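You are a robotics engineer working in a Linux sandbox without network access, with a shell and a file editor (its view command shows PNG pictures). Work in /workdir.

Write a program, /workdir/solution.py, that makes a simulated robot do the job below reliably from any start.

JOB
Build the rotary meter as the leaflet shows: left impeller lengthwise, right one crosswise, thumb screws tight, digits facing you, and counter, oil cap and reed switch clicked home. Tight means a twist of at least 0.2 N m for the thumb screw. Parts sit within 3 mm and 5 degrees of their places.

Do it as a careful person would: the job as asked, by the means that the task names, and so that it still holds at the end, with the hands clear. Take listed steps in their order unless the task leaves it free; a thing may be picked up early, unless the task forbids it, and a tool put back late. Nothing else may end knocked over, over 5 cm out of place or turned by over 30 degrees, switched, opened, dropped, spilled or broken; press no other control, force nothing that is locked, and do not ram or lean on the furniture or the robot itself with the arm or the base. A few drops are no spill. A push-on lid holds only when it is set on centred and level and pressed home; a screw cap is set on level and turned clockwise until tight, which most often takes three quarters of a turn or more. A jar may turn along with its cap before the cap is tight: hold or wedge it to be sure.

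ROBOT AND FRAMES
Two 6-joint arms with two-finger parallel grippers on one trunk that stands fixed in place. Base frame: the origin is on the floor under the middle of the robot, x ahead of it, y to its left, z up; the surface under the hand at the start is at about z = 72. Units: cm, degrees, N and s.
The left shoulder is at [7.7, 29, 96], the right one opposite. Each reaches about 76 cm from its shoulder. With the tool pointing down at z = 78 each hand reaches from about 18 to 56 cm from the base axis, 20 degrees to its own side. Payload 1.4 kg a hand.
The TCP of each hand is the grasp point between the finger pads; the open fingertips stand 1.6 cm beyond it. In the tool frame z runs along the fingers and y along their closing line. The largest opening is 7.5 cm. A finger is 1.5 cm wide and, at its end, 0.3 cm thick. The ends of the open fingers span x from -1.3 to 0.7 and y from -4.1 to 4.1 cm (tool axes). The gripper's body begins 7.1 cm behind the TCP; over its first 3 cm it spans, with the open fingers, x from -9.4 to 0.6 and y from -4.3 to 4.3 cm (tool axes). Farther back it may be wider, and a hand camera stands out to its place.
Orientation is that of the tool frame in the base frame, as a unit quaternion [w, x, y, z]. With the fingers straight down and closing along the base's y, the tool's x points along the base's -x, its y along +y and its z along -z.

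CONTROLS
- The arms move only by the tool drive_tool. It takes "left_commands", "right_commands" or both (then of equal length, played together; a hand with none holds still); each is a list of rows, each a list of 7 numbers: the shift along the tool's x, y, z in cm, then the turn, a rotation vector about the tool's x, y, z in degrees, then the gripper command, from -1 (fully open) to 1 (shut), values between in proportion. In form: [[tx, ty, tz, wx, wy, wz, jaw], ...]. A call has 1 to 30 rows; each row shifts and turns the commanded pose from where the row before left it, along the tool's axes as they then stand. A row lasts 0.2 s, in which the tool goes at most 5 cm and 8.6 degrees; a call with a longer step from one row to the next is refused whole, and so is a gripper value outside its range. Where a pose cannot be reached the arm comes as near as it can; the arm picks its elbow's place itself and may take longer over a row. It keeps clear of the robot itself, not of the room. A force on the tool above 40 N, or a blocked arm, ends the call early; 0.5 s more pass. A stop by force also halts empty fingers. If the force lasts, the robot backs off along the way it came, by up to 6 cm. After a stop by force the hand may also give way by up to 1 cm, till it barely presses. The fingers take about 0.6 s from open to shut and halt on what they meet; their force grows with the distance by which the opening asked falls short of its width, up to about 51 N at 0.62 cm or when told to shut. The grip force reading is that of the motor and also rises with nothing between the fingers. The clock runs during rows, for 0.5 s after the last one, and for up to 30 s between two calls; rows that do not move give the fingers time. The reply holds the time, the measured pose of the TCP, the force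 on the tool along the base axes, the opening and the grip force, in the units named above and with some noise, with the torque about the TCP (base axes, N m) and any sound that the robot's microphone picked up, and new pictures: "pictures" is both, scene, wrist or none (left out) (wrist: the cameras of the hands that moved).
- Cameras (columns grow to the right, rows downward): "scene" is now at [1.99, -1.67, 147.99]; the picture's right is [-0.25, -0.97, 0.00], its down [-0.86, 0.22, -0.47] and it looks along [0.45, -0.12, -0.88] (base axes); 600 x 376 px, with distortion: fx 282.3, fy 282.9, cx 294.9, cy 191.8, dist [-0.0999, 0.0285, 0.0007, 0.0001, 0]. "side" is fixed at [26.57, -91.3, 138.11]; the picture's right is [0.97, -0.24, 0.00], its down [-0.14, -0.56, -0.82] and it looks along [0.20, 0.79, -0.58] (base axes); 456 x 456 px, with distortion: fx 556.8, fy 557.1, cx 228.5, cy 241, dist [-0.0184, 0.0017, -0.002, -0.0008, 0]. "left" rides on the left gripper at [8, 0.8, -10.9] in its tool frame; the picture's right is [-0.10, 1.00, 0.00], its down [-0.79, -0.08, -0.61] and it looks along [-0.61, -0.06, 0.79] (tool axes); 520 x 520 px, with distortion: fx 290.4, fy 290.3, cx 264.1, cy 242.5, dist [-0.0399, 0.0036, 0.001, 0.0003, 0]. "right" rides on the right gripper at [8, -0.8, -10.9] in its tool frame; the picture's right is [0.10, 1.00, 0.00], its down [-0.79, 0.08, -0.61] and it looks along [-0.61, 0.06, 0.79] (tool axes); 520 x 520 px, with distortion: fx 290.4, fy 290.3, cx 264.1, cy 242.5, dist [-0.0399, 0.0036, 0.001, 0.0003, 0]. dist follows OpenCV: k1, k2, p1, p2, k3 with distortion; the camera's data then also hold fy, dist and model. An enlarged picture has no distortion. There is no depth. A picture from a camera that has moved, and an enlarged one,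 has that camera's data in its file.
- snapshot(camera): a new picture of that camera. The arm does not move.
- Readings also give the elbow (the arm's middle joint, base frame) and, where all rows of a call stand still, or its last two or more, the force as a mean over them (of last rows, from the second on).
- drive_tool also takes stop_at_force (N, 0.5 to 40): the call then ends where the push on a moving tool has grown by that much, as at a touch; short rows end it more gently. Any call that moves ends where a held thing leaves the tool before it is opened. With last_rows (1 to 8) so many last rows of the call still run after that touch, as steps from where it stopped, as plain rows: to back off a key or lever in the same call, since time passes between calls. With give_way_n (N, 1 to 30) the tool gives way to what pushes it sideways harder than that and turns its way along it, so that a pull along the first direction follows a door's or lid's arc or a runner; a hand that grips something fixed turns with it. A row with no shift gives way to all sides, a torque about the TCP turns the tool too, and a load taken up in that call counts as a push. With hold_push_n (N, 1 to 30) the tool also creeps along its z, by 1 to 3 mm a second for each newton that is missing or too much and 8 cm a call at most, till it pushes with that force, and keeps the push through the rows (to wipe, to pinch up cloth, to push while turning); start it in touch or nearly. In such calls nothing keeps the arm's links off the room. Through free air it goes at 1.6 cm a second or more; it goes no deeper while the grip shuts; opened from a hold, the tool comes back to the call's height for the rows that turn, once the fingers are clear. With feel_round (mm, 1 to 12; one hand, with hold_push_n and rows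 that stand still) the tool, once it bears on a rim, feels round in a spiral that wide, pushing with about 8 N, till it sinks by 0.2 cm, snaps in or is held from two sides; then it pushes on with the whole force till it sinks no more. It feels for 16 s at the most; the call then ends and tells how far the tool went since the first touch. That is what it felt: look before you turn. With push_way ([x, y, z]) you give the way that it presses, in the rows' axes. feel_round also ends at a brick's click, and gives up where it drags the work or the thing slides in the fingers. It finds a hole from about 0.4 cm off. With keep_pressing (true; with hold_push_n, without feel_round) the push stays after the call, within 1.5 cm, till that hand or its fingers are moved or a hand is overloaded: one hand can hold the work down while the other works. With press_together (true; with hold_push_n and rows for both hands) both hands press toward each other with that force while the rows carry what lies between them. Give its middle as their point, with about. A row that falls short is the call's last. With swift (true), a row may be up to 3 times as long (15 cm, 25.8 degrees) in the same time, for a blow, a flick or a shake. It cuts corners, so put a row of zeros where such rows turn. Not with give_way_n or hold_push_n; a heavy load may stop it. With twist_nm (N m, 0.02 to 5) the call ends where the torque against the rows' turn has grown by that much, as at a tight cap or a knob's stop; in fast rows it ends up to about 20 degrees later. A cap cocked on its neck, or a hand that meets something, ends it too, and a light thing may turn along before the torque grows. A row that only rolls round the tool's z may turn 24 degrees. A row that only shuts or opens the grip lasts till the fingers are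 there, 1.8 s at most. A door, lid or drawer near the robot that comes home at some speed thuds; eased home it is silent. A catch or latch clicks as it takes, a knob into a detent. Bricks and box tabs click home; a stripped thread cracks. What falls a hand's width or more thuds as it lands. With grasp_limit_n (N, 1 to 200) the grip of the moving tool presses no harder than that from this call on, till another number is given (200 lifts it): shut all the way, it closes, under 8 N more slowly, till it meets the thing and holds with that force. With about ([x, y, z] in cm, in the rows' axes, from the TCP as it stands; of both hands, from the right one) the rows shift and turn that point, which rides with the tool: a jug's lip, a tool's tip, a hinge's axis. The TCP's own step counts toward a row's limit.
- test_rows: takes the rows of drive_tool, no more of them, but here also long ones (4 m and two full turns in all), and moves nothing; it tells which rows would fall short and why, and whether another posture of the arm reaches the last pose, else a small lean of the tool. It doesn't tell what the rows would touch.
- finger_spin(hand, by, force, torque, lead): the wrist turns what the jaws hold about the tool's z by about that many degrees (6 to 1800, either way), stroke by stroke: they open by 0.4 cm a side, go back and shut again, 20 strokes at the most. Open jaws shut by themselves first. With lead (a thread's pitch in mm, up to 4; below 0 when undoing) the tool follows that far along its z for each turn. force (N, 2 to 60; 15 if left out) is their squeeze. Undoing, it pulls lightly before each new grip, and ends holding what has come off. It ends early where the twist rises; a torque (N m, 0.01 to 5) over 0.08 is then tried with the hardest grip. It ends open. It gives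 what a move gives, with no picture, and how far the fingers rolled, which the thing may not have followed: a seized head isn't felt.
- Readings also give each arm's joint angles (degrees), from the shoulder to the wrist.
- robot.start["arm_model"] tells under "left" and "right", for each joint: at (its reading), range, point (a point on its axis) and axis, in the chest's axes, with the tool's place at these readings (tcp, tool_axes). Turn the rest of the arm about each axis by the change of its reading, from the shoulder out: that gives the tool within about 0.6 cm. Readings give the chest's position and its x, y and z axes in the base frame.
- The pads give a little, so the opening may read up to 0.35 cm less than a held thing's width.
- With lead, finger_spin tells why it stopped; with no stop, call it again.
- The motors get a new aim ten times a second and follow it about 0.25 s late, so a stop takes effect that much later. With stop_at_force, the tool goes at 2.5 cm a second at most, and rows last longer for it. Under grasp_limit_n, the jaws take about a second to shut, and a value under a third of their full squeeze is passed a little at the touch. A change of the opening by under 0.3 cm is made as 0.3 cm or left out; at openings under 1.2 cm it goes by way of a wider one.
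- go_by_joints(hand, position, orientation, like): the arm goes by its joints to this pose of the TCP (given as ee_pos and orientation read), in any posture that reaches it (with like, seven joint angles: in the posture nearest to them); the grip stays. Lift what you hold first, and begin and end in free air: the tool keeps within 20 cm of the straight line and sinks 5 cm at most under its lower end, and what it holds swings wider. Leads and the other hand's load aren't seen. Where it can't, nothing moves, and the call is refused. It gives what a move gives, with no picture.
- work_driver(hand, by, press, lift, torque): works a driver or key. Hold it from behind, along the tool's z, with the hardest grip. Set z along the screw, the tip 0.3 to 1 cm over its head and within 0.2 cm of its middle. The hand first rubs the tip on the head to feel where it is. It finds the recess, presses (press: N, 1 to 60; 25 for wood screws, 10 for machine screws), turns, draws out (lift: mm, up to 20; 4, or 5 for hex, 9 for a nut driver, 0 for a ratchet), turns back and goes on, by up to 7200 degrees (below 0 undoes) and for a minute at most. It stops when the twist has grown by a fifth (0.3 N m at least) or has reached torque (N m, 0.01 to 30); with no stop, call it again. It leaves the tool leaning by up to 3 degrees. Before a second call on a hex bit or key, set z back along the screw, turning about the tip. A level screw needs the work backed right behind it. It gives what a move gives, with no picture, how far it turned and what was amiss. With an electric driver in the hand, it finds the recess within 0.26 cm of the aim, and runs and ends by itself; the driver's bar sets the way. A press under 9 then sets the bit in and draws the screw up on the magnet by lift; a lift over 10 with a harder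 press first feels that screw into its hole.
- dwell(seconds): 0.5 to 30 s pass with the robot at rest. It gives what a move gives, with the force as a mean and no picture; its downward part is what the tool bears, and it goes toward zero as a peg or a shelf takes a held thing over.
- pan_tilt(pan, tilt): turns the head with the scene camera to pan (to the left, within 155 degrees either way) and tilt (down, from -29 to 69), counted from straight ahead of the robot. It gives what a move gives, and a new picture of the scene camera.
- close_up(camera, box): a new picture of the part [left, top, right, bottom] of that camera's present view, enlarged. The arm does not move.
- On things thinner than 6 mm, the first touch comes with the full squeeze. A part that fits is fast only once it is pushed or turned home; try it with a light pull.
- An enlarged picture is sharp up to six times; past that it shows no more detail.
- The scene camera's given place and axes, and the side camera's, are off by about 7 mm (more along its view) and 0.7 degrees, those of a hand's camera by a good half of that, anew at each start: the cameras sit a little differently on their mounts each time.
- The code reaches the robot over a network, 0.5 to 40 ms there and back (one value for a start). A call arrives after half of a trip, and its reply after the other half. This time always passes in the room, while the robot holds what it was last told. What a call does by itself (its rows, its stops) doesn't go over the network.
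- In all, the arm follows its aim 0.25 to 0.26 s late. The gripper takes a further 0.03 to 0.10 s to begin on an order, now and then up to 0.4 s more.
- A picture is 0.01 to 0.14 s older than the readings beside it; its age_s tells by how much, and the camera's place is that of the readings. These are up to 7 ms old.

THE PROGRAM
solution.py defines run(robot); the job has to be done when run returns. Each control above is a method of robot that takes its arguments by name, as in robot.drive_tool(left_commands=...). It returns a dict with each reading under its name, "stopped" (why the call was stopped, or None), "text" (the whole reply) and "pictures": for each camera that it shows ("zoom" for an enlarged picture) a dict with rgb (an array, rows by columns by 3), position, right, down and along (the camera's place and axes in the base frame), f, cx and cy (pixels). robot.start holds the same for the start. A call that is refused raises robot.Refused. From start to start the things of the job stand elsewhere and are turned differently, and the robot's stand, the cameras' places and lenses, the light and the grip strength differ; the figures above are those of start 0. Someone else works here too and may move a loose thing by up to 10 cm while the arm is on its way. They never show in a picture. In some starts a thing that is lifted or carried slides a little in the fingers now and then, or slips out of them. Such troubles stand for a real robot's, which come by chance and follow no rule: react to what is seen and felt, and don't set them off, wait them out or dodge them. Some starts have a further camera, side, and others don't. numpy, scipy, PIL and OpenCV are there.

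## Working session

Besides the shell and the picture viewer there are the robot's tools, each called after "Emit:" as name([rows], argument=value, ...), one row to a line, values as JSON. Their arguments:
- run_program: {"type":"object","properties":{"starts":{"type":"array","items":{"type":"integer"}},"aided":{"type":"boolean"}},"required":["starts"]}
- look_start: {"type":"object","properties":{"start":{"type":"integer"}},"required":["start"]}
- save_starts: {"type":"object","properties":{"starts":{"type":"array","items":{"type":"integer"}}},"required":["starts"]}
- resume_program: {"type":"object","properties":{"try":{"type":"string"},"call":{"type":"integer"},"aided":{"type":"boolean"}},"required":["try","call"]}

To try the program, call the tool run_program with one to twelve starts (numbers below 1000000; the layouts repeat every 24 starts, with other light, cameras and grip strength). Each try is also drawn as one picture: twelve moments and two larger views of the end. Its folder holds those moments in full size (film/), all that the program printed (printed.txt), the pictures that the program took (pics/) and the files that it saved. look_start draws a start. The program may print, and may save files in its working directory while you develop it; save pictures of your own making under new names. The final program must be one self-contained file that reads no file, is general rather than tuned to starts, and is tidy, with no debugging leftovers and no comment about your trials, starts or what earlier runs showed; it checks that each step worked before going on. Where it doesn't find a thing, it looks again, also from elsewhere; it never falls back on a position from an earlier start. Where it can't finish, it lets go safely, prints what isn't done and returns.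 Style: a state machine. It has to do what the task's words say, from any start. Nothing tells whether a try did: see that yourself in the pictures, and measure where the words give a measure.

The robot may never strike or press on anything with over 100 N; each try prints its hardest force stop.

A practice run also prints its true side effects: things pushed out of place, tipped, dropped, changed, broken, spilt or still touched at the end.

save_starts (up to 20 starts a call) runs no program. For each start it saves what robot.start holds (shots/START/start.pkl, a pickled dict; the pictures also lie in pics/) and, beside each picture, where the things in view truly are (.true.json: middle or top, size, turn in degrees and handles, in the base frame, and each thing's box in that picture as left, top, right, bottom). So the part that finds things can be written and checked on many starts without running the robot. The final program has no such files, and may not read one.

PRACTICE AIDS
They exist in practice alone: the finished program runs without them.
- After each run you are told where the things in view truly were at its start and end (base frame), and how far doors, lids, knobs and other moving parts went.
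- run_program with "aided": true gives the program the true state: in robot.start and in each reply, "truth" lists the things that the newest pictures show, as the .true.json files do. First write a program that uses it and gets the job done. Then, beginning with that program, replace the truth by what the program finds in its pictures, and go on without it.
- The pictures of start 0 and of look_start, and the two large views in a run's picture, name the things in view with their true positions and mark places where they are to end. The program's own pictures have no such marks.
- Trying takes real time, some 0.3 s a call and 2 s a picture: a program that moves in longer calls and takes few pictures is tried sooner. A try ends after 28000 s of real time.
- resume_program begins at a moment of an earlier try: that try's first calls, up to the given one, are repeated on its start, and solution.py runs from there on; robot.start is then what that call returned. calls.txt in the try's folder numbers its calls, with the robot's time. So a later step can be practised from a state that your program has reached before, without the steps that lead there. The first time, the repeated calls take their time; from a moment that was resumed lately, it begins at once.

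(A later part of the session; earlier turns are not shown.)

```bash
cd /workdir && cat src/g_arm.py
```

```text
# ---------------------------------------------------------------------------
# Driving an arm whose soft joints trail their aims by a band of friction
# ---------------------------------------------------------------------------

class Mishap(Exception):
    """A step did not work as it should."""


def eased(count):
    """Shares of a way, from just after 0 to 1, with a soft start and end."""
    return (1 - np.cos(np.linspace(0, np.pi, int(count) + 2)[1:])) / 2


def between(start, end, shares):
    gap = gap_between(start, end)
    return np.array([pose(start[:3, 3] + share * gap[:3], nudge(share * gap)[:3, :3] @ start[:3, :3])
                     for share in shares])


class Arm:
    """q holds the joints as the motors read them; joints and pose are where they are believed to be."""

    HALF_BAND = np.array([0.5, 1.97, 0.85, 1.11, 1.25, 0.88]) * DEG
    SAG = np.array([0.0, -0.36, -0.15, -0.18, 0.0, 0.0]) * DEG
    LEARNING = np.array([0.3, 0.25, 0.2, 0.6, 0.6, 0.6])
    USUAL_REACH, BAND_PER_REACH, FLEX = 46.6, 0.016, 0.07
    BACKLASH = np.array([0.06, 0, 0, 0, 0.06, 0.05]) * DEG
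    STIFFNESS = np.array([8000, 8000, 8000, 1000, 1000, 1000])       # N cm per radian
    PLAY = np.diag((np.array([0.1, 0.12, 0.15, 0.2, 0.15, 0.2]) * DEG) ** 2)
    ROW_SHIFT, ROW_TURN, MOST_ROWS = 4.9, 8.4 * DEG, 30

    def __init__(self, robot, side, belief):
        self.robot, self.side, self.belief = robot, side, belief
        self.linkage = Linkage(robot.start, side)
        self.reply = robot.start
        self.q = self.aim = self._read_joints()
        self.parking = np.array([-70 * self.linkage.mirror, -18, 110, 70, 0, 0]) * DEG
        self.forward = np.zeros(6, int)     # the way that each joint went last
        self.learned = np.zeros((2, 6))     # what each joint lags beyond the usual, backward and forward
        self.jaw = -1.0
        self.held = None
        self.adrift = self.heard_click = False
        self.offsets, self.play = np.zeros(6), np.zeros(6)
        self.offset_slot = belief.add(np.eye(6) * (1.6 * DEG) ** 2, self.offsets.__iadd__)
        self.play_slot = belief.add(self.PLAY, self.play.__iadd__)
        mount = inverse(self.linkage.tool(self.q)) @ stated_camera(robot.start["pictures"][side])
        self.camera = Camera(robot, side, belief, mount, doubt((0.35, 0.35, 0.45), 0.4), self)
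        self.fingers = Thing(belief, Kind("fingers", fingers_shape(WIDEST)))
        self.fingers.put(np.eye(4), doubt(0.01, 0.05), self)

    def reading(self, name):
        return self.reply[f"{self.side}_{name}"]

    def _read_joints(self):
        """The joint readings, refined by the finer reading of the tool's position."""
        q = self.linkage.from_reading(self.reading("joint angles"))
        rows = self.linkage.jacobian(q)[:3]
        miss = self.reading("ee_pos") - self.linkage.tool(q)[:3, 3]
        return q + rows.T @ np.linalg.solve(rows @ rows.T + 400 * np.eye(3), miss)

    @property
    def width(self):
        return self.reading("width")

    @property
    def joints(self):
        slack = self.FLEX * (self.aim - self.q - self.SAG) + self.BACKLASH * (2 * self.forward - 1)
        return self.q + self.offsets + self.play - slack

    @property
    def pose(self):
        return self.linkage.tool(self.joints)

    def jacobian(self):
        rows = np.zeros((6, len(self.belief.covariance)))
        rows[:, self.offset_slot] = rows[:, self.play_slot] = self.linkage.jacobian(
            self.joints, inverse(self.pose)[:3, 3])
        return rows

    def _half_band(self, q):
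        reach = length(self.linkage.frames(q)[4][:2, 3] - self.linkage.base[:2])
        return self.HALF_BAND * [1, 1 + self.BAND_PER_REACH * (reach - self.USUAL_REACH), 1, 1, 1, 1]

    def _strain(self, q, point, forces):
        """By how much the aims must lead the joints for a point of the tool to exert a force."""
        return forces @ self.linkage.jacobian(q, point)[:3] / self.STIFFNESS

    def _sag(self, q):
        return self.SAG + self._strain(q, PINCH, UP * (self.held.kind.weight if self.held else 0))

    def note(self, reply):
        self.reply, before = reply, self.q
        self.q = self._read_joints()
        kept = np.exp(-np.sqrt(max(abs(self.q - before).max() - 0.1 * DEG, 0) / (40 * DEG)))
        self.belief.reset(self.play_slot, self.PLAY, kept)
        self.play *= kept
        self.learned *= np.sqrt(kept)
        self.fingers.shape = fingers_shape(self.width)
        self.heard_click |= bool(re.search("heard:.*(snap|click)", reply["text"]))

    def send(self, aims, **options):
        """Commands a row of joint aims."""
        places = [self.linkage.tool(self.aim)]
        for goal in self.linkage.tool(aims):
            gap = gap_between(places[-1], goal)
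            parts = 1 + int(max(length(gap[:3]) / self.ROW_SHIFT, length(gap[3:]) / self.ROW_TURN))
            places.extend(between(places[-1], goal, np.arange(1, parts + 1) / parts))
        steps = [step_of(inverse(a) @ b) for a, b in zip(places, places[1:])]
        rows = [np.r_[step[:3], step[3:] / DEG, self.jaw].tolist() for step in steps]
        self.adrift = True
        for first in range(0, len(rows), self.MOST_ROWS):
            commands = {f"{self.side}_commands": rows[first:first + self.MOST_ROWS]}
            self.note(self.robot.drive_tool(**commands, **options))
            if self.reply["stopped"]:
                self.aim = self.q
                raise Mishap(f"the {self.side} arm was stopped: {self.reply['stopped']}")
        self.aim, self.adrift = aims[-1], False

    def anchor(self):
        """Makes sure of the commanded pose, which a stopped call leaves unknown."""
        self.aim = np.clip(self.q + self._sag(self.q), self.linkage.LOW, self.linkage.HIGH)
        tool = self.linkage.tool(self.aim)
        quaternion = np.roll(Rotation.from_matrix(tool[:3, :3]).as_quat(), 1)
        self.note(self.robot.go_by_joints(hand=self.side, position=tool[:3, 3].tolist(),
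                                          orientation=quaternion.tolist(), like=list(self.reading("joint angles"))))
        self.adrift = False

    def follow(self, path, rest=2, free=True):
        """Takes the joints along a path, each led by its lag.

        In free air the lags are then learned anew and taken off, so that no joint creeps on.
        """
        start, reached, aim, aims = self.q, self.joints, self.aim, []
        joints, asked = np.arange(6), np.zeros(6, bool)
        for goal in path:
            moves = abs(goal - reached) > 0.06 * DEG
            self.forward = np.where(moves, goal > reached, self.forward)
            way, sag = 2 * self.forward - 1, self._sag(goal)
            lag = sag + way * self._half_band(goal) + self.learned[self.forward, joints]
            aim = np.where(moves, goal - self.offsets - self.play + lag + way * self.BACKLASH, aim)
            reached, asked = np.where(moves, goal, reached), asked | moves
            aims.append(aim)
        meant = np.where(asked, aim - lag, start)
        self.send(aims + [aim] * rest + [meant + sag] * free)
        if free and rest:
            gains = self.LEARNING * asked * np.where(abs(meant - start) < 8 * DEG, 1, 0.3)
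            self.learned[self.forward, joints] += gains * np.clip(meant - self.q, -0.6 * DEG, 0.6 * DEG)
            self.learned = np.clip(self.learned, -0.7 * DEG, 0.7 * DEG)

    def ease(self, *goals, **options):
        """Makes a short move through some joint positions."""
        stops = [self.joints, *goals]
        self.follow([a + share * (b - a) for a, b in zip(stops, stops[1:])
                     for share in eased(1 + abs(b - a).max() / (0.9 * DEG))], **options)

    def press(self, force, point, shake=0.0):
        """Pushes down with a point of the tool, with so many newtons; shake pushes round sideways too."""
        angles = np.linspace(0, 4 * np.pi, 16)
        shares = np.r_[0.2, 0.4, 0.6, 0.8, np.ones(len(angles) * bool(shake) + 3)]
        forces = -force * np.outer(shares, UP)
        if shake:
            forces[4:-3, :2] = shake * np.c_[np.cos(angles), np.sin(angles)]
        strain, band = self._strain(self.joints, point, forces), self._half_band(self.q)
        self.send(self.q + self._sag(self.q) + strain + band * np.tanh(strain / (0.5 * band)))

    def relax(self, rows=2):
        self.send(np.linspace(self.aim, self.q + self._sag(self.q), rows + 1)[1:])

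    def open_to(self, width):
        """Sets the opening that the next rows will ask for."""
        self.jaw = float(1 - 2 * np.clip(width / WIDEST, 0, 1))

    def work_fingers(self, width):
        self.open_to(width)
        self.send([self.q + self._sag(self.q)] * 5)


class Descent:
    """Short moves of a point of the tool along the plumb line over its goal.

    Swing and elbow break loose with a jerk. They are set once, and the rest is left to the shoulder and
    the wrist. goal is a function that gives the tool's pose at the goal, as it is believed at the time.
    """

    def __init__(self, arm, goal, point, roll=False):
        self.arm, self.goal, self.point = arm, goal, point
        self.fine = [1, 3, 4, 5] if roll else [1, 3, 4]

    def _miss(self, q, height=0.0):
        return gap_between(self.arm.linkage.tool(q) @ pose(self.point),
                           shift(z=height) @ self.goal() @ pose(self.point))

    def _solve(self, q, height, used):
        q = np.array(q)
        weights = np.r_[1, 1, 1, np.multiply((1, 1, 2), 5 in used)]
        for _ in range(4):
            rows = weights[:, None] * self.arm.linkage.jacobian(q, self.point)[:, used]
            q[used] += np.linalg.lstsq(rows, weights * self._miss(q, height), rcond=None)[0]
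        return q

    @property
    def height(self):
        return -self._miss(self.arm.joints)[2]

    def ideal(self, height):
        """Joints at a height, with swing and elbow as they should be at the goal."""
        return self._solve(self.arm.linkage.joints(self.goal()), height, self.fine)

    def plumb(self, height):
        """Joints at a height, with swing and elbow as they are."""
        return self._solve(self.arm.joints, height, self.fine)

    def dipped(self, height=0.0):
        """Joints at a height that is reached by the shoulder alone."""
        return self._solve(self.arm.joints, height, [1])

    def square(self, height, degrees):
        """Sets swing and elbow so that the tool will be turned right at the goal."""
        for _ in range(3):
            miss = self._miss(self.plumb(0))[3:] / DEG
            if length(miss[:2]) < degrees and abs(miss[2]) < 4 * degrees:
                break
            self.arm.ease(self.ideal(height))

    def poise(self, height):
        """Goes to where the shoulder alone will take the point on to the goal."""
        self.arm.ease(self._solve(self.plumb(0), height, [1]))

    def trim(self, tolerance):
        """Corrects a poise by the wrist. Tells whether that was needed."""
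        for count in range(6):
            wanted, now = self.plumb(0), self.arm.joints
            if length(self._miss(self.dipped())[:3]) < tolerance and abs(wanted[5] - now[5]) < 0.6 * DEG:
                return count > 0
            wanted[1] = now[1]
            self.arm.follow([wanted])
        return True
```

```bash
cd /workdir && cat src/h_plan.py src/i_scene.py
```

```text
# ---------------------------------------------------------------------------
# Planning: which hand takes a part how, and by what way it goes
# ---------------------------------------------------------------------------

DOWN = pose(rotation=np.diag([-1.0, 1.0, -1.0]))
YAWS = np.arange(0, 360, 10)
PITCHES = np.arange(-135, 136, 7.5)
ROOM = 0.6      # between an open finger and the part


class Grasps:
    """All ways to hold a kind of part: one row for each grip, height and pitch, one column for each yaw."""

    def __init__(self, kind):
        frames, self.widths, costs = [], [], []
        for width, heights, directions in kind.grips:
            for (rank, height), pitch in itertools.product(enumerate(heights), PITCHES):
                row = shift(z=height) @ turn("z", YAWS * DEG) @ turn("y", -pitch * DEG) @ DOWN @ pose(-PINCH)
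                skin = apply(inverse(row), kind.shape.skin[::3])
                fingers, rest = hand_distance(skin, width)
                fits = (np.where(abs(skin[..., 1]) > width / 2 + 0.1, fingers, 1).min(1) > 0.3) & (rest.min(1) > 0.8)
                fits &= np.isin(YAWS, directions or YAWS)
                frames.append(row)
                self.widths.append(width)
                costs.append(np.where(fits, 0.25 * rank + ((pitch - 8) / 35) ** 2, np.inf))
        self.frames, self.widths, self.costs = np.array(frames), np.array(self.widths), np.array(costs)
        self.period = len(YAWS) // kind.folds if kind.folds else 1


@functools.cache
def grasps_of(kind):
    return Grasps(kind)


def opening_for(width):
    return min(width + 2 * ROOM, WIDEST)


class Clutter:
    """What stands on the table, as points of its skin."""

    CELL, CORNER, CELLS = 0.5, np.array([-40.0, -100.0]), (300, 400)

    def __init__(self, points):
        self.points = points
        self.heights = np.full(self.CELLS, TABLE, np.float32)
        np.maximum.at(self.heights, self._cells(points), points[:, 2])
        self.heights = cv2.dilate(self.heights, cv2.getStructuringElement(cv2.MORPH_ELLIPSE, (11, 11)))

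    def _cells(self, points):
        cells = np.clip((points[..., :2] - self.CORNER) / self.CELL, 0, np.subtract(self.CELLS, 1)).astype(int)
        return cells[..., 0], cells[..., 1]

    def height_near(self, points):
        return self.heights[self._cells(points)]

    def clearances(self, tools, opening):
        """For each tool pose, the room round the fingers and round the rest of the hand."""
        away = self.points - tools[:, :3, 3].mean(0)
        near = self.points[length(away[:, :2]) < 17]
        tips, rest = (apply(tools, corners)[..., 2].min(1) - TABLE for corners in hand_corners(opening))
        for rise in (0.0, 2.5):
            distances = hand_distance(apply(inverse(tools), near - rise * UP).astype(np.float32), opening)
            tips, rest = (np.minimum(room, gaps.min(1, initial=9)) for room, gaps in zip((tips, rest), distances))
            near = near[near[:, 2] > tools[:, 2, 3].min()]
        return tips, rest

    def grasp_costs(self, arm, kind, frame, rise, wanted=True):
        """The cost of each grasp of a part at a frame, to which it goes straight down from rise above."""
        grasps = grasps_of(kind)
        tools = frame @ grasps.frames
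        margin = np.minimum(*(arm.linkage.margin(arm.linkage.joints(shift(z=z) @ tools)) for z in (0, rise)))
        costs = np.where((margin > 0) & (tools[..., 2, 2] < -0.2) & wanted,
                         grasps.costs / 2 + 1.5 * np.exp(-abs(margin) / (10 * DEG)), np.inf)
        for row in np.flatnonzero(np.isfinite(costs).any(1)):
            open_ = np.isfinite(costs[row])
            tips, rest = self.clearances(tools[row, open_], opening_for(grasps.widths[row]))
            costs[row, open_] += np.where((tips > 0.08) & (rest > 0.7),
                                          3 * np.exp(-abs(tips) / 0.1) + 4 * np.exp(-abs(rest) / 0.7), np.inf)
        return costs

    def route(self, arm, goal, clearance=2.0):
        """Joints from where the arm is to the goal's, raised over whatever lies between."""
        linkage = arm.linkage
        tools = linkage.tool(np.linspace(arm.joints, goal, 60))
        points = np.vstack([*hand_corners(arm.width), *hand_corners(WIDEST * (1 - arm.jaw) / 2)])
        if arm.held:
            points = np.vstack([points, apply(arm.held.frame, arm.held.shape.skin[::5])])
        swept = apply(tools, points)
        level = tools[:, 2, 3] + np.maximum((self.height_near(swept) + clearance - swept[..., 2]).max(1), 0)
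        level = maximum_filter1d(level, 15)
        raised = tools.copy()
        raised[:, 2, 3] = np.minimum(np.maximum.accumulate(level), np.maximum.accumulate(level[::-1])[::-1])
        return timed(linkage, linkage.joints(np.array([tools[0], *raised, tools[-1]])), 14 if arm.held else 19)


def timed(linkage, path, speed):
    """Rows along a path of joints, with a soft start and end; speed is in cm/s."""
    tools = linkage.tool(path)
    gaps = np.array([gap_between(a, b) for a, b in zip(tools, tools[1:])])
    run = np.r_[0, np.cumsum(np.maximum(length(gaps[:, :3]), 25 * length(gaps[:, 3:])))]
    steps = np.convolve(np.ones(1 + int(run[-1] / (0.2 * speed))), (1, 3, 3, 2, 0.7))
    marks = np.cumsum(steps) / steps.sum() * run[-1]
    return np.array([np.interp(marks, run, angles) for angles in path.T]).T




@dataclass
class Plan:
    """A hand takes a part with the tool at grasp in the part's frame, and sets it at a place, turned by spin."""

    cost: float
    arm: Arm
    part: Thing
    grasp: np.ndarray
    width: float
    place: Place
    spin: np.ndarray


class Planner:
    """Finds the cheapest way to bring a part to a place: at once, or by setting it down and taking it anew."""

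    DETOUR = 3.0

    def __init__(self, arms, clutter, meter, part):
        self.arms, self.clutter, self.meter, self.part = arms, clutter, meter, part
        self.grasps = grasps_of(part.kind)
        self.taking = self._costs(part.pose, 2.5)

    def _costs(self, frame, rise):
        return [self.clutter.grasp_costs(arm, self.part.kind, frame, rise) for arm in self.arms]

    def _costs_at(self, place):
        return self._costs(shift(z=place.drop) @ self.meter @ place.frame, place.entry + 1.5)

    def _best(self, taking, setting, place):
        """Grasps that differ by a turn after which the part looks the same are one and the same hold."""
        period = self.grasps.period
        taking, setting = (np.reshape(costs, (len(self.arms), len(costs[0]), -1, period)) for costs in (taking, setting))
        total = taking.min(2) + setting.min(2)
        side, row, phase = np.unravel_index(total.argmin(), total.shape)
        first, last = (costs[side, row, :, phase].argmin() * period + phase for costs in (taking, setting))
        return Plan(total.min(), self.arms[side], self.part, self.grasps.frames[row, first], self.grasps.widths[row],
                    place, turn("z", (YAWS[last] - YAWS[first]) * DEG))

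    def plan(self, place):
        setting = self._costs_at(place)
        best = self._best(self.taking, setting, place)
        for spare in self._spare_places():
            if best.cost < self.DETOUR + np.min(self.taking) + np.min(setting) + 0.7:
                break
            resting = self._costs_at(spare)
            detour = self._best(self.taking, resting, spare)
            detour.cost += self.DETOUR + self._best(resting, setting, place).cost
            best = min(best, detour, key=lambda plan: plan.cost)
        return best

    def _room(self, spot, above=0.2):
        points = self.clutter.points
        return length(points[points[:, 2] > TABLE + above, :2] - apply(self.meter, spot)[:2]).min()

    def _spare_places(self):
        """Empty holes of the rack, then a free spot of the mat that both hands reach well."""
        kind = self.part.kind
        for hole in kind.holes:
            if self._room(hole, RACK_TOP + 0.5) > length(kind.shape.corners[:, :2]).max() + 0.5:
                yield Place("rack", kind, shift(*hole), ((RACK_TOP - hole[2], 0),))

        def awkwardness(spot):
            reach = max(abs(length((apply(self.meter, spot) - arm.linkage.base)[:2]) - 40) for arm in self.arms)
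            return reach + 10 * max(kind.shape.radius + 3 - self._room(spot), 0)

        spot = min(itertools.product(range(-28, 29, 2), range(-18, 13, 2), (0,)), key=awkwardness)
        rest = kind.rests[bool(kind.holes)]
        for frame in turn("z", np.arange(0, 360, 45 if rest.lying or kind.folds else 360) * DEG) @ rest.frame:
            yield Place("mat", kind, pose(spot - apply(frame, kind.shape.middle) * (1, 1, 0)) @ frame, leeway=0.6, push=0)


# ---------------------------------------------------------------------------
# The scene: finding things, keeping track of them, and moving among them
# ---------------------------------------------------------------------------

BENCH = Patch((-1, 2, 0), (38, 25))
LARGEST_FIRST = (COVER, PLATE, COUNTER, IMPELLER, GEAR, BEARING, MAGNET, CAP, REED, SCREW, DOWEL)


class Scene:
    """Everything on the table is kept in the frame of the meter's body."""

    LEAST_MATCH, MOST_SURPRISE, SURE_SCORE = 0.4, 7.0, 4.0

    def __init__(self, robot):
        self.belief = Belief()
        self.arms = [Arm(robot, side, self.belief) for side in ("left", "right")]
        self.head = Head(robot, self.belief)
        self.meter, self.rack, self.neighbours, self.leaflet = (
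            Thing(self.belief, kind) for kind in (BODY, RACK, NEIGHBOURS, LEAFLET))
        self.parts = [Thing(self.belief, place.kind) for place in LEAFLET_STEPS]
        self.calibrated = []
        self.mistaken = []      # kinds and frames that a closer look did not bear out

    def things(self, *left_out):
        every = (self.meter, self.rack, self.neighbours, self.leaflet, *self.parts)
        return [thing for thing in every if thing.found and thing not in left_out]

    def missing(self, kind):
        return [part for part in self.parts if part.kind is kind and not part.found]

    def landmarks(self):
        """The two uppermost large pieces of the meter."""
        return [self.meter, *(part for part in self.parts if part.built and part.kind.folds == 1)][-2:]

    def clutter(self, *left_out):
        things = self.things(*left_out, *(arm.held for arm in self.arms))
        return Clutter(np.vstack([np.zeros((0, 3))] + [apply(thing.pose, thing.shape.skin) for thing in things]))

    # Looking at what is known

    def _screens(self, camera, *left_out):
        view = inverse(camera.pose)
        return [(thing.shape, view @ thing.pose) for thing in self.things() + [arm.fingers for arm in self.arms]
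                if thing not in left_out]

    def _fit(self, camera, picture, thing, prior):
        expected = inverse(camera.pose) @ thing.pose
        screens = screens_before(thing.shape, expected, self._screens(camera, thing))
        return Fit(picture, thing.shape, expected, prior, screens, thing.kind.spins)

    def match(self, camera, picture, thing, slack=None):
        """Learns from how a thing shows in a picture; slack is by how much it may have moved unnoticed."""
        rows = thing.jacobian_from(camera)
        sight = thing.shape.middle - apply(inverse(thing.pose), camera.pose[:3, 3])
        prior = rows @ self.belief.covariance @ rows.T + doubt(0.012, 0.15)
        prior[:3, :3] += np.outer(sight, sight) * (0.003 + 0.01 / thing.shape.radius) ** 2
        fit = self._fit(camera, picture, thing, prior)
        if slack is not None:
            wide = self._fit(camera, picture, thing, prior + slack)
            if wide.match > self.LEAST_MATCH and wide.merit > fit.merit + 0.06:
                thing.loosen(slack)
                fit, prior = wide, prior + slack
        if fit.match < self.LEAST_MATCH or fit.surprise > self.MOST_SURPRISE:
            return False
        self.belief.learn(rows, prior, step_of(inverse(fit.expected) @ fit.frame), fit.information)
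        return True

    def look_at(self, arm, thing, margin=0.6, slack=None):
        return self.match(arm.camera, arm.camera.picture_of(thing.corners, margin), thing, slack)

    def look_at_meter(self, camera, margin=0.6):
        """Tells whether the meter shows where it should."""
        landmarks = self.landmarks()
        picture = camera.picture_of(np.vstack([thing.corners for thing in landmarks]), margin)
        return any([self.match(camera, picture, thing) for thing in landmarks])

    # Finding what is not

    def find_meter(self):
        camera = self.head.camera
        picture = Picture(camera.enlarged(camera.size / 2, 1.8))
        table = Patch((48, 0, TABLE), (28, 60), yaws=range(-170, 0, 10))
        for find in Search(picture, inverse(camera.pose), BODY).finds(table)[:3]:
            self.meter.put(find.frame, doubt((1, 1, 0.1), (0.05, 0.05, 2)))
            self.head.turn_to(self.meter.middle)
            if self.look_at_meter(camera, 3):
                for fixture in (self.rack, self.neighbours):
                    fixture.put(np.eye(4), doubt(0.1, 0.1), self.meter)
                self.meter.found = self.rack.found = self.neighbours.found = True
                break
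        return self.meter.found

    def survey(self):
        """Looks for all loose things anew, with the head's camera."""
        for arm in self.arms:
            self.park(arm)
        for part in self.parts:
            part.found = part.built
        camera = self.head.camera
        picture = camera.mosaic_of(apply(self.meter.pose, BENCH.corners), 5)
        self.match(camera, picture, self.meter)
        behind = Patch((12, 20, 0), (18, 12), yaws=range(-20, 21, 10))
        for find in Search(picture, inverse(camera.pose) @ self.meter.pose, FIGURE).finds(behind)[:1]:
            self.leaflet.put(find.frame, doubt(0.3, 1), self.meter)
            self.leaflet.found = True
        self._search(camera, picture, LARGEST_FIRST, BENCH)

    def search_by_hand(self, kind, spot, arms):
        """Looks for a kind of part round a spot, with the camera of the first arm that gets there."""
        patch = Patch((*spot[:2], 0), (13, 13))
        for arm in arms:
            self.get_ready(arm)
            arm.open_to(WIDEST)
            if self._face(arm, apply(self.meter.pose, patch.middle)):
                picture = arm.camera.mosaic_of(apply(self.meter.pose, patch.corners), 1.85)
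                for thing in self.landmarks():
                    self.match(arm.camera, picture, thing)
                self._search(arm.camera, picture, [kind], patch)
                return

    def _search(self, camera, picture, kinds, area):
        """Takes the sure finds at once, and the weaker ones where nothing else has claimed the room."""
        view = inverse(camera.pose) @ self.meter.pose
        weaker = []
        for kind in kinds:
            patches = [Patch(hole, (0.7, 0.7), (IN_HOLE,)) for hole in kind.holes]
            patches += [Patch(level.middle, level.reach, kind.rests) for level in (area, *self._ledges())]
            for patch in patches:
                if self.missing(kind) and area.holds(np.array(patch.middle), max(patch.reach)):
                    search = Search(picture, view, kind, self._screens(camera))
                    for find in search.finds(patch, functools.partial(self._has_room, kind)):
                        if find.score > self.SURE_SCORE or find.rest is IN_HOLE:
                            self._take_in(kind, find)
                        else:
                            weaker.append((kind, find))
        for kind, find in sorted(weaker, key=lambda pair: -pair[1].score):
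            self._take_in(kind, find)

    def _ledges(self):
        """The top of the rack, and that of the meter as far as it is built."""
        top = {BODY: BODY_TOP, PLATE: PLATE_TOP}.get(self.landmarks()[-1].kind, COVER_TOP)
        return Patch((*RACK.shape.middle[:2], RACK_TOP), (8, 9.5)), Patch((0, 0, top), (6.5, 3))

    def _has_room(self, kind, find):
        middle = apply(find.frame, kind.shape.middle)
        if any(kind is other and length(apply(frame, kind.shape.middle) - middle) < 0.7 and find.score < self.SURE_SCORE
               for other, frame in self.mistaken):
            return False
        core = apply(self.meter.pose @ find.frame, kind.shape.core)
        return not any(thing.shape.contains(apply(inverse(thing.pose), core)).mean() > 0.04
                       for thing in self.things(self.rack if find.rest is IN_HOLE else None)
                       if length(thing.middle - core.mean(0)) < thing.shape.radius + 2 * kind.shape.radius)

    def _take_in(self, kind, find):
        for part in self.missing(kind)[:1]:
            if self._has_room(kind, find):
                part.put(find.frame, find.rest.covariance(0.4, 4), self.meter)
                part.found = True

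    # Moving among them

    def travel(self, arm, joints, **options):
        arm.follow(self.clutter().route(arm, joints), **options)

    def park(self, arm):
        if abs(arm.joints - arm.parking).max() > 8 * DEG:
            self.travel(arm, arm.parking, rest=0)

    def get_ready(self, arm):
        """Gets the other arm out of the way. The first time, learns how this one differs from its readings."""
        for other in self.arms:
            if other is not arm:
                self.park(other)
        if arm not in self.calibrated:
            arm.open_to(4)
            views = (self._face(arm, self.meter.middle, yaw * DEG) and self._calibrate(arm) for yaw in (-40, 40, 0, 20))
            if len(list(itertools.islice(filter(None, views), 2))) < 2:
                raise Mishap(f"the {arm.side} hand's camera does not see the meter")
            self.calibrated.append(arm)

    def _calibrate(self, arm):
        tips = apply(arm.pose, arm.fingers.shape.edges[:, 0])
        self.match(arm.camera, arm.camera.picture_of(tips, 0.5), arm.fingers)
        return self.look_at_meter(arm.camera, 3)

    def _face(self, arm, target, yaw=0.0):
        """Brings a hand to where its camera sees a point past the fingertips, if it can."""
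        away = target - arm.linkage.base
        facing = pose(target) @ turn("z", np.arctan2(away[1], away[0]))
        tools = np.array([facing @ turn("y", -pitch * DEG) @ turn("z", yaw) @ DOWN @ shift(z=-distance)
                          for distance in (15, 19, 24, 30) for pitch in range(15, 50, 5)])
        joints = arm.linkage.joints(tools)
        good = (arm.linkage.margin(joints) > 5 * DEG) & (np.minimum(*self.clutter().clearances(tools, WIDEST)) > 5)
        if good.any():
            self.travel(arm, joints[good][0])
        return good.any()
```

```bash
cd /workdir && sed -n 48,85p src/e_picture.py; cat build.py devlog.py exp/simple.py exp/hooks.py exp/e8.py; cat sh.py fnd.py plan.py py
```

```text
    def outline(self, frame, points, directions):
        """Pixels of edge points of a shape at a frame, and the edges' normals in the picture."""
        pixels = self.project(apply(frame, points))
        tangent = unit(self.project(apply(frame, points + 0.01 * directions)) - pixels)
        return pixels, tangent[..., ::-1] * [1, -1]

    def smooth(self, grain):
        if grain not in self._smooth:
            self._smooth[grain] = cv2.GaussianBlur(self.tone, (0, 0), 0.7 * grain)
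        return self._smooth[grain]

    @staticmethod
    def _contrast(change):
        """The size of a change of tone, in which a change of colour counts extra."""
        light = change.mean(-1)
        return np.sqrt(light ** 2 + 3 * ((change - light[..., None]) ** 2).mean(-1))

    def edge_maps(self, grain):
        """For each direction of the normal, how much every grain-th pixel looks like such an edge (0 to 100)."""
        if grain not in self._maps:
            tone = self.smooth(grain)[::grain, ::grain]
            across, down = (cv2.Sobel(tone, cv2.CV_32F, *order, scale=1 / 8) for order in ((1, 0), (0, 1)))
            xx, yy, both = (self._contrast(change) ** 2 for change in (across, down, across + down))
            angles = np.arange(self.DIRECTIONS, dtype=np.float32) * np.float32(np.pi / self.DIRECTIONS)
            squares = [abs(c * c * xx + s * s * yy + c * s * (both - xx - yy))
                       for c, s in zip(np.cos(angles), np.sin(angles))]
            peak = functools.reduce(np.maximum, squares) + 1e-12
            ridge = 100 * np.sqrt(peak) / (np.sqrt(cv2.dilate(peak, np.ones((3, 3), np.uint8))) + 0.025)
            self._maps[grain] = np.array([((square / peak) ** 3 * ridge).astype(np.uint8) for square in squares])
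        return self._maps[grain]

    def direction_bins(self, normals):
        angles = np.arctan2(normals[..., 1], normals[..., 0])
        return np.round(angles * self.DIRECTIONS / np.pi).astype(int) % self.DIRECTIONS

    def shares(self, normals):
        """Weights for the points of an outline, by which its long straight parts don't outvote the rest."""
import sys,glob
parts=sorted(glob.glob('/workdir/src/*.py'))
s=''.join(open(f).read() for f in parts)
for f in sys.argv[1:]: s+='\n'+open(f).read()
open('/workdir/solution.py','w').write(s.rstrip()+'\n')
open('/workdir/lib.py','w').write(''.join(open(f).read() for f in parts)+'\n'+open('/workdir/exp/simple.py').read())
compile(s,'solution.py','exec')
import pickle,time
class Log:
    def __init__(s,robot):
        s._r=robot;s.start=robot.start;s.Refused=robot.Refused;s._f=open('log.pkl','wb');s.n=0;s._dump('start',{},robot.start,0)
    def _dump(s,name,kw,r,dt):
        r=dict(r);r['pictures']={k:{a:b for a,b in v.items() if a!='rgb'} for k,v in (r.get('pictures') or {}).items()}
        pickle.dump((s.n,name,kw,r,dt),s._f);s._f.flush()
    def __getattr__(s,name):
        f=getattr(s._r,name)
        def g(**kw):
            t=time.time();s.n+=1;r=f(**kw);s._dump(name,kw,r,time.time()-t);s.last=r;return r
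        return g
def load(d):
    f=open(d+'/log.pkl','rb');L=[]
    while True:
        try:L.append(pickle.load(f))
        except EOFError:return L
DOWN=pose(rotation=np.diag([-1.,1,-1]))
def tp(p,yaw=0,pitch=0,side=0): return pose(p)@turn('z',yaw*DEG)@turn('y',-pitch*DEG)@turn('x',side*DEG)@DOWN
def read_tool(r,h):
    q=r[h+'_orientation'];return pose(r[h+'_ee_pos'],Rotation.from_quat([*q[1:],q[0]]).as_matrix())
class SArm:
    def __init__(s,robot,h):
        s.robot=robot;s.h=h;s.k=Linkage(robot.start,h);s.T=read_tool(robot.start,h);s.q=s.k.joints(s.T);s.jaw=-1
    def play(s,Q,**kw):
        rows=[]
        for q in Q:
            T=s.k.tool(q);d=step_of(inverse(s.T)@T);rows.append([*map(float,d[:3]),*map(float,d[3:]/DEG),s.jaw]);s.T=T;s.q=q
        for i in range(0,len(rows),30): r=s.robot.drive_tool(**{s.h+'_commands':rows[i:i+30]},**(kw if i+30>=len(rows) else {}))
        s.r=r;return r
    def goq(s,q,wait=3,**kw):
        n=1
        while True:
            Q=np.linspace(s.q,q,n+1);T=s.k.tool(Q);D=np.array([step_of(inverse(a)@b) for a,b in zip(T,T[1:])])
            if length(D[:,:3]).max()<4.8 and length(D[:,3:]).max()<8.3*DEG:break
            n+=1
        return s.play(list(Q[1:])+[q]*wait,**kw)
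    def go(s,T,**kw):
        q=s.k.joints(T)
        assert s.k.margin(q)>0,q/DEG
        return s.goq(q,**kw)
def px(p,P):
    d=np.array(P)-p['position']
    return p['cx']+p['f']*d@p['right']/(d@p['along']),p['cy']+p['f']*d@p['down']/(d@p['along'])
def campose(p): return pose(p['position'],Rotation.from_matrix(np.array([p['right'],p['down'],p['along']]).T).as_matrix())
def body_from_truth(tr):
    P=[t for t in tr if t['name']=='dowel pin'];y=P[0]['yaw']*DEG;R=turn('z',y)
    t=min(P,key=lambda t:np.array(t['centre'])@R[:3,0])
    return pose([*t['centre'][:2],72])@R@shift(26.5,5.0)
import pickle,time,traceback
OUT=open('out.txt','w',buffering=1);FITS=open('fits.pkl','wb')
np.set_printoptions(precision=2,suppress=True,linewidth=220)
class G_: robot=None;scene=None;B=None;truth={}
def say(*a): print(re.sub(' +',' ',' '.join(map(str,a))).replace('[ ','['),file=OUT)
U_=np.array([1,1,1,DEG,DEG,DEG])
def wrapm(cls,name):
    def deco(f):
        old=getattr(cls,name);setattr(cls,name,lambda self,*a,**k:f(old,self,*a,**k))
    return deco
@wrapm(Scene,'__init__')
def _(old,s,robot): G_.scene=s;old(s,robot)
@wrapm(Scene,'_fit')
def _(old,s,cam,pic,t,prior):
    f=old(s,cam,pic,t,prior);G_.fits.append(f);return f
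@wrapm(Scene,'match')
def _(old,s,cam,pic,t,slack=None):
    G_.fits=[];P=t.pose;C=cam.pose;view=inverse(C)
    scr=[(o.kind.name,view@o.pose,o.parent.width if o.kind.name=='fingers' else 0) for o in s.things(t,s.leaflet,s.neighbours)+[a.fingers for a in s.arms if a.fingers is not t] if length(o.middle-t.middle)<20]
    ok=old(s,cam,pic,t,slack);F=G_.fits;f=F[-1] if F[-1].match>s.LEAST_MATCH and F[-1].merit>F[0].merit+.06 else F[0]
    say('\t#%d %s %s m%.2f n%d s%.1f'%(G_.robot.n,cam.name[0],t.kind.name.split()[-1],f.match,f.count,f.surprise),gap_between(P,C@f.frame)/U_,'WIDE(%.2f)'%F[0].match if f is not F[0] else '','' if ok else 'REJ')
    pickle.dump(dict(n=G_.robot.n,cam=cam.name,name=t.kind.name,exp=f.expected,frame=f.frame,prior=np.linalg.inv(f.stiffness),match=f.match,scr=scr,w=t.parent.width if isinstance(t.parent,Arm) else None),FITS);FITS.flush()
    return ok
def truth_of(t):
    s=G_.scene;c=[x for x in G_.robot.last.get('truth',[]) if x['name']==t.kind.name]
    mine=apply(inverse(s.meter.pose),t.middle)
    if not c or G_.B is None: return 'belief %s'%mine
    x=min(c,key=lambda x:length(apply(inverse(G_.B),x['centre'])-mine))
    return 'TRUE %s foot %.1f yaw %d tilt %d belief %s yaw %.0f tilt %.0f'%(apply(inverse(G_.B),x['centre']).round(1),x['foot_top_z'][0]-72,wrap(x['yaw']-yaw_of(G_.B)/DEG,360),x['tilt'],mine,yaw_of(inverse(s.meter.pose)@t.pose)/DEG,tilt_of(t.pose)/DEG)
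@wrapm(Scene,'_take_in')
def _(old,s,kind,find):
    m=s.missing(kind);old(s,kind,find)
    if m and m[0].found: say('FOUND',kind.name,'%.1f'%find.score,truth_of(m[0]))
@wrapm(Scene,'survey')
def _(old,s):
    old(s);say('MISSING',[p.kind.name for p in s.parts if not p.found],'leaflet',s.leaflet.found)
    pickle.dump((s.meter.pose,[(t.kind.name,inverse(s.meter.pose)@t.pose) for t in s.things()]),open('lay%d.pkl'%G_.robot.n,'wb'))
def begin(robot):
    G_.robot=robot=Log(robot);robot.last=robot.start
    try: G_.B=body_from_truth(robot.start['truth'])
    except Exception: pass
    return robot
def run(robot):
    robot=begin(robot);s=Scene(robot)
    for a in s.arms: s.park(a);a.anchor()
    say(s.find_meter(),gap_between(s.meter.pose,G_.B)/U_);s.survey()
    for a in s.arms: s.get_ready(a);say(a.offsets/DEG)
    for k in LARGEST_FIRST:
        if s.missing(k): s.search_by_hand(k,(0,9),s.arms[::-1])
from dev import *
a=sys.argv;show(glob.glob('runs/'+a[1].replace('_','_start'))[0],[int(x) for x in a[3:]],5 if int(a[2])<370 else 4,int(a[2]))
import sys,re,glob,numpy as np
for d in sorted(glob.glob('runs/%s_start*'%sys.argv[1]),key=lambda d:int(d.split('start')[1])):
    o=[]
    for l in open(d+'/out.txt'):
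        m=re.match(r'FOUND (.*) ([\d.]+) TRUE \[(.*?)\] foot \S+ yaw (\S+) tilt (\S+) belief \[(.*?)\] yaw (\S+) tilt (\S+)',l)
        if m:
            e=np.linalg.norm(np.array(m[3].split(),float)-np.array(m[6].split(),float));et=float(m[5])-float(m[8]);ey=(float(m[4])-float(m[7])+180)%360-180 if m[1] in('gear cover','head plate','counter') else 0
            if e>.5 or abs(et)>4 or abs(ey)>4 or float(m[2])<3: o.append('%s %s e%.1f t%d y%d'%(m[1],m[2],e,et,ey))
        elif l.startswith('FOUND') or 'REJ' in l or l.startswith('MISSING') and '[] leaflet True' not in l: o.append(l.strip()[:70])
    print(d[5:],o)
from dev import *
import os
class FA:
    def __init__(s,st,h): s.linkage=Linkage(st,h);s.side=h
class FT:
    def __init__(s,k,T): s.kind=k;s.shape=k.shape;s.pose=T;s.built=False
def layout(s):
    fn=f'/tmp/lay{s}.pkl'
    if not os.path.exists(fn):
        p=surveyed(s);known=[(BODY,np.eye(4)),(RACK,np.eye(4)),(NEIGHBOURS,np.eye(4))]
        known.append((LEAFLET,Search(p,p.T,FIGURE).finds(Patch((12,20,0),(16,10),(STANDING,),range(-10,11,10)))[0].frame))
        for t in p.truth:
            if t['name'] not in KIND: continue
            k=KIND[t['name']];c=apply(inverse(p.B),t['centre'])
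            if t['tilt']<10: f=inverse(p.B)@pose([*t['centre'][:2],t['foot_top_z'][0]])@turn('z',t['yaw']*DEG)
            else: f=Search(p,p.T,k).finds(Patch((*c[:2],0),(1,1),k.rests),lambda f:abs(tilt_of(f.frame)/DEG-t['tilt'])<10)[0].frame
            known.append((k,f))
        pickle.dump((p.B,[(k.name,f) for k,f in known],load(p.dir)[0][3]),open(fn,'wb'));surveyed.cache_clear()
    return pickle.load(open(fn,'rb'))
def check(s,B,known,st):
    arms=[FA(st,h) for h in('left','right')];T=[FT(KIND[n],B@f) for n,f in known];out=[];t0=time.time()
    for pl in LEAFLET_STEPS:
        for i in range(3):
            P=[Planner(arms,Clutter(np.vstack([apply(o.pose,o.shape.skin) for o in T if o is not t])),B,t).plan(pl) for t in T if t.kind is pl.kind and not t.built]
            p=min(P,key=lambda p:p.cost)
            tool=B@p.place.frame@p.spin@p.grasp
            out.append('%s %s%.1f p%d/%d%s'%(pl.kind.name.split()[-1][:3],p.arm.side[0].upper(),p.cost,180-tilt_of(p.part.pose@p.grasp)/DEG,180-tilt_of(tool)/DEG,'' if p.place is pl else ' ->'+p.place.name))
            p.part.pose=B@p.place.frame
            if p.place is pl: p.part.built=True;break
    print(s,'%.0fs'%(time.time()-t0),'|'.join(out),flush=True)
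if __name__=='__main__':
    for s in map(int,sys.argv[1:]): check(s,*layout(s))
#!/bin/bash
cd /workdir; rm -f /tmp/m.png; OMP_NUM_THREADS=1 OPENBLAS_NUM_THREADS=1 PYTHONPATH=$PYTHONPATH:/workdir exec python3 "$@"
```

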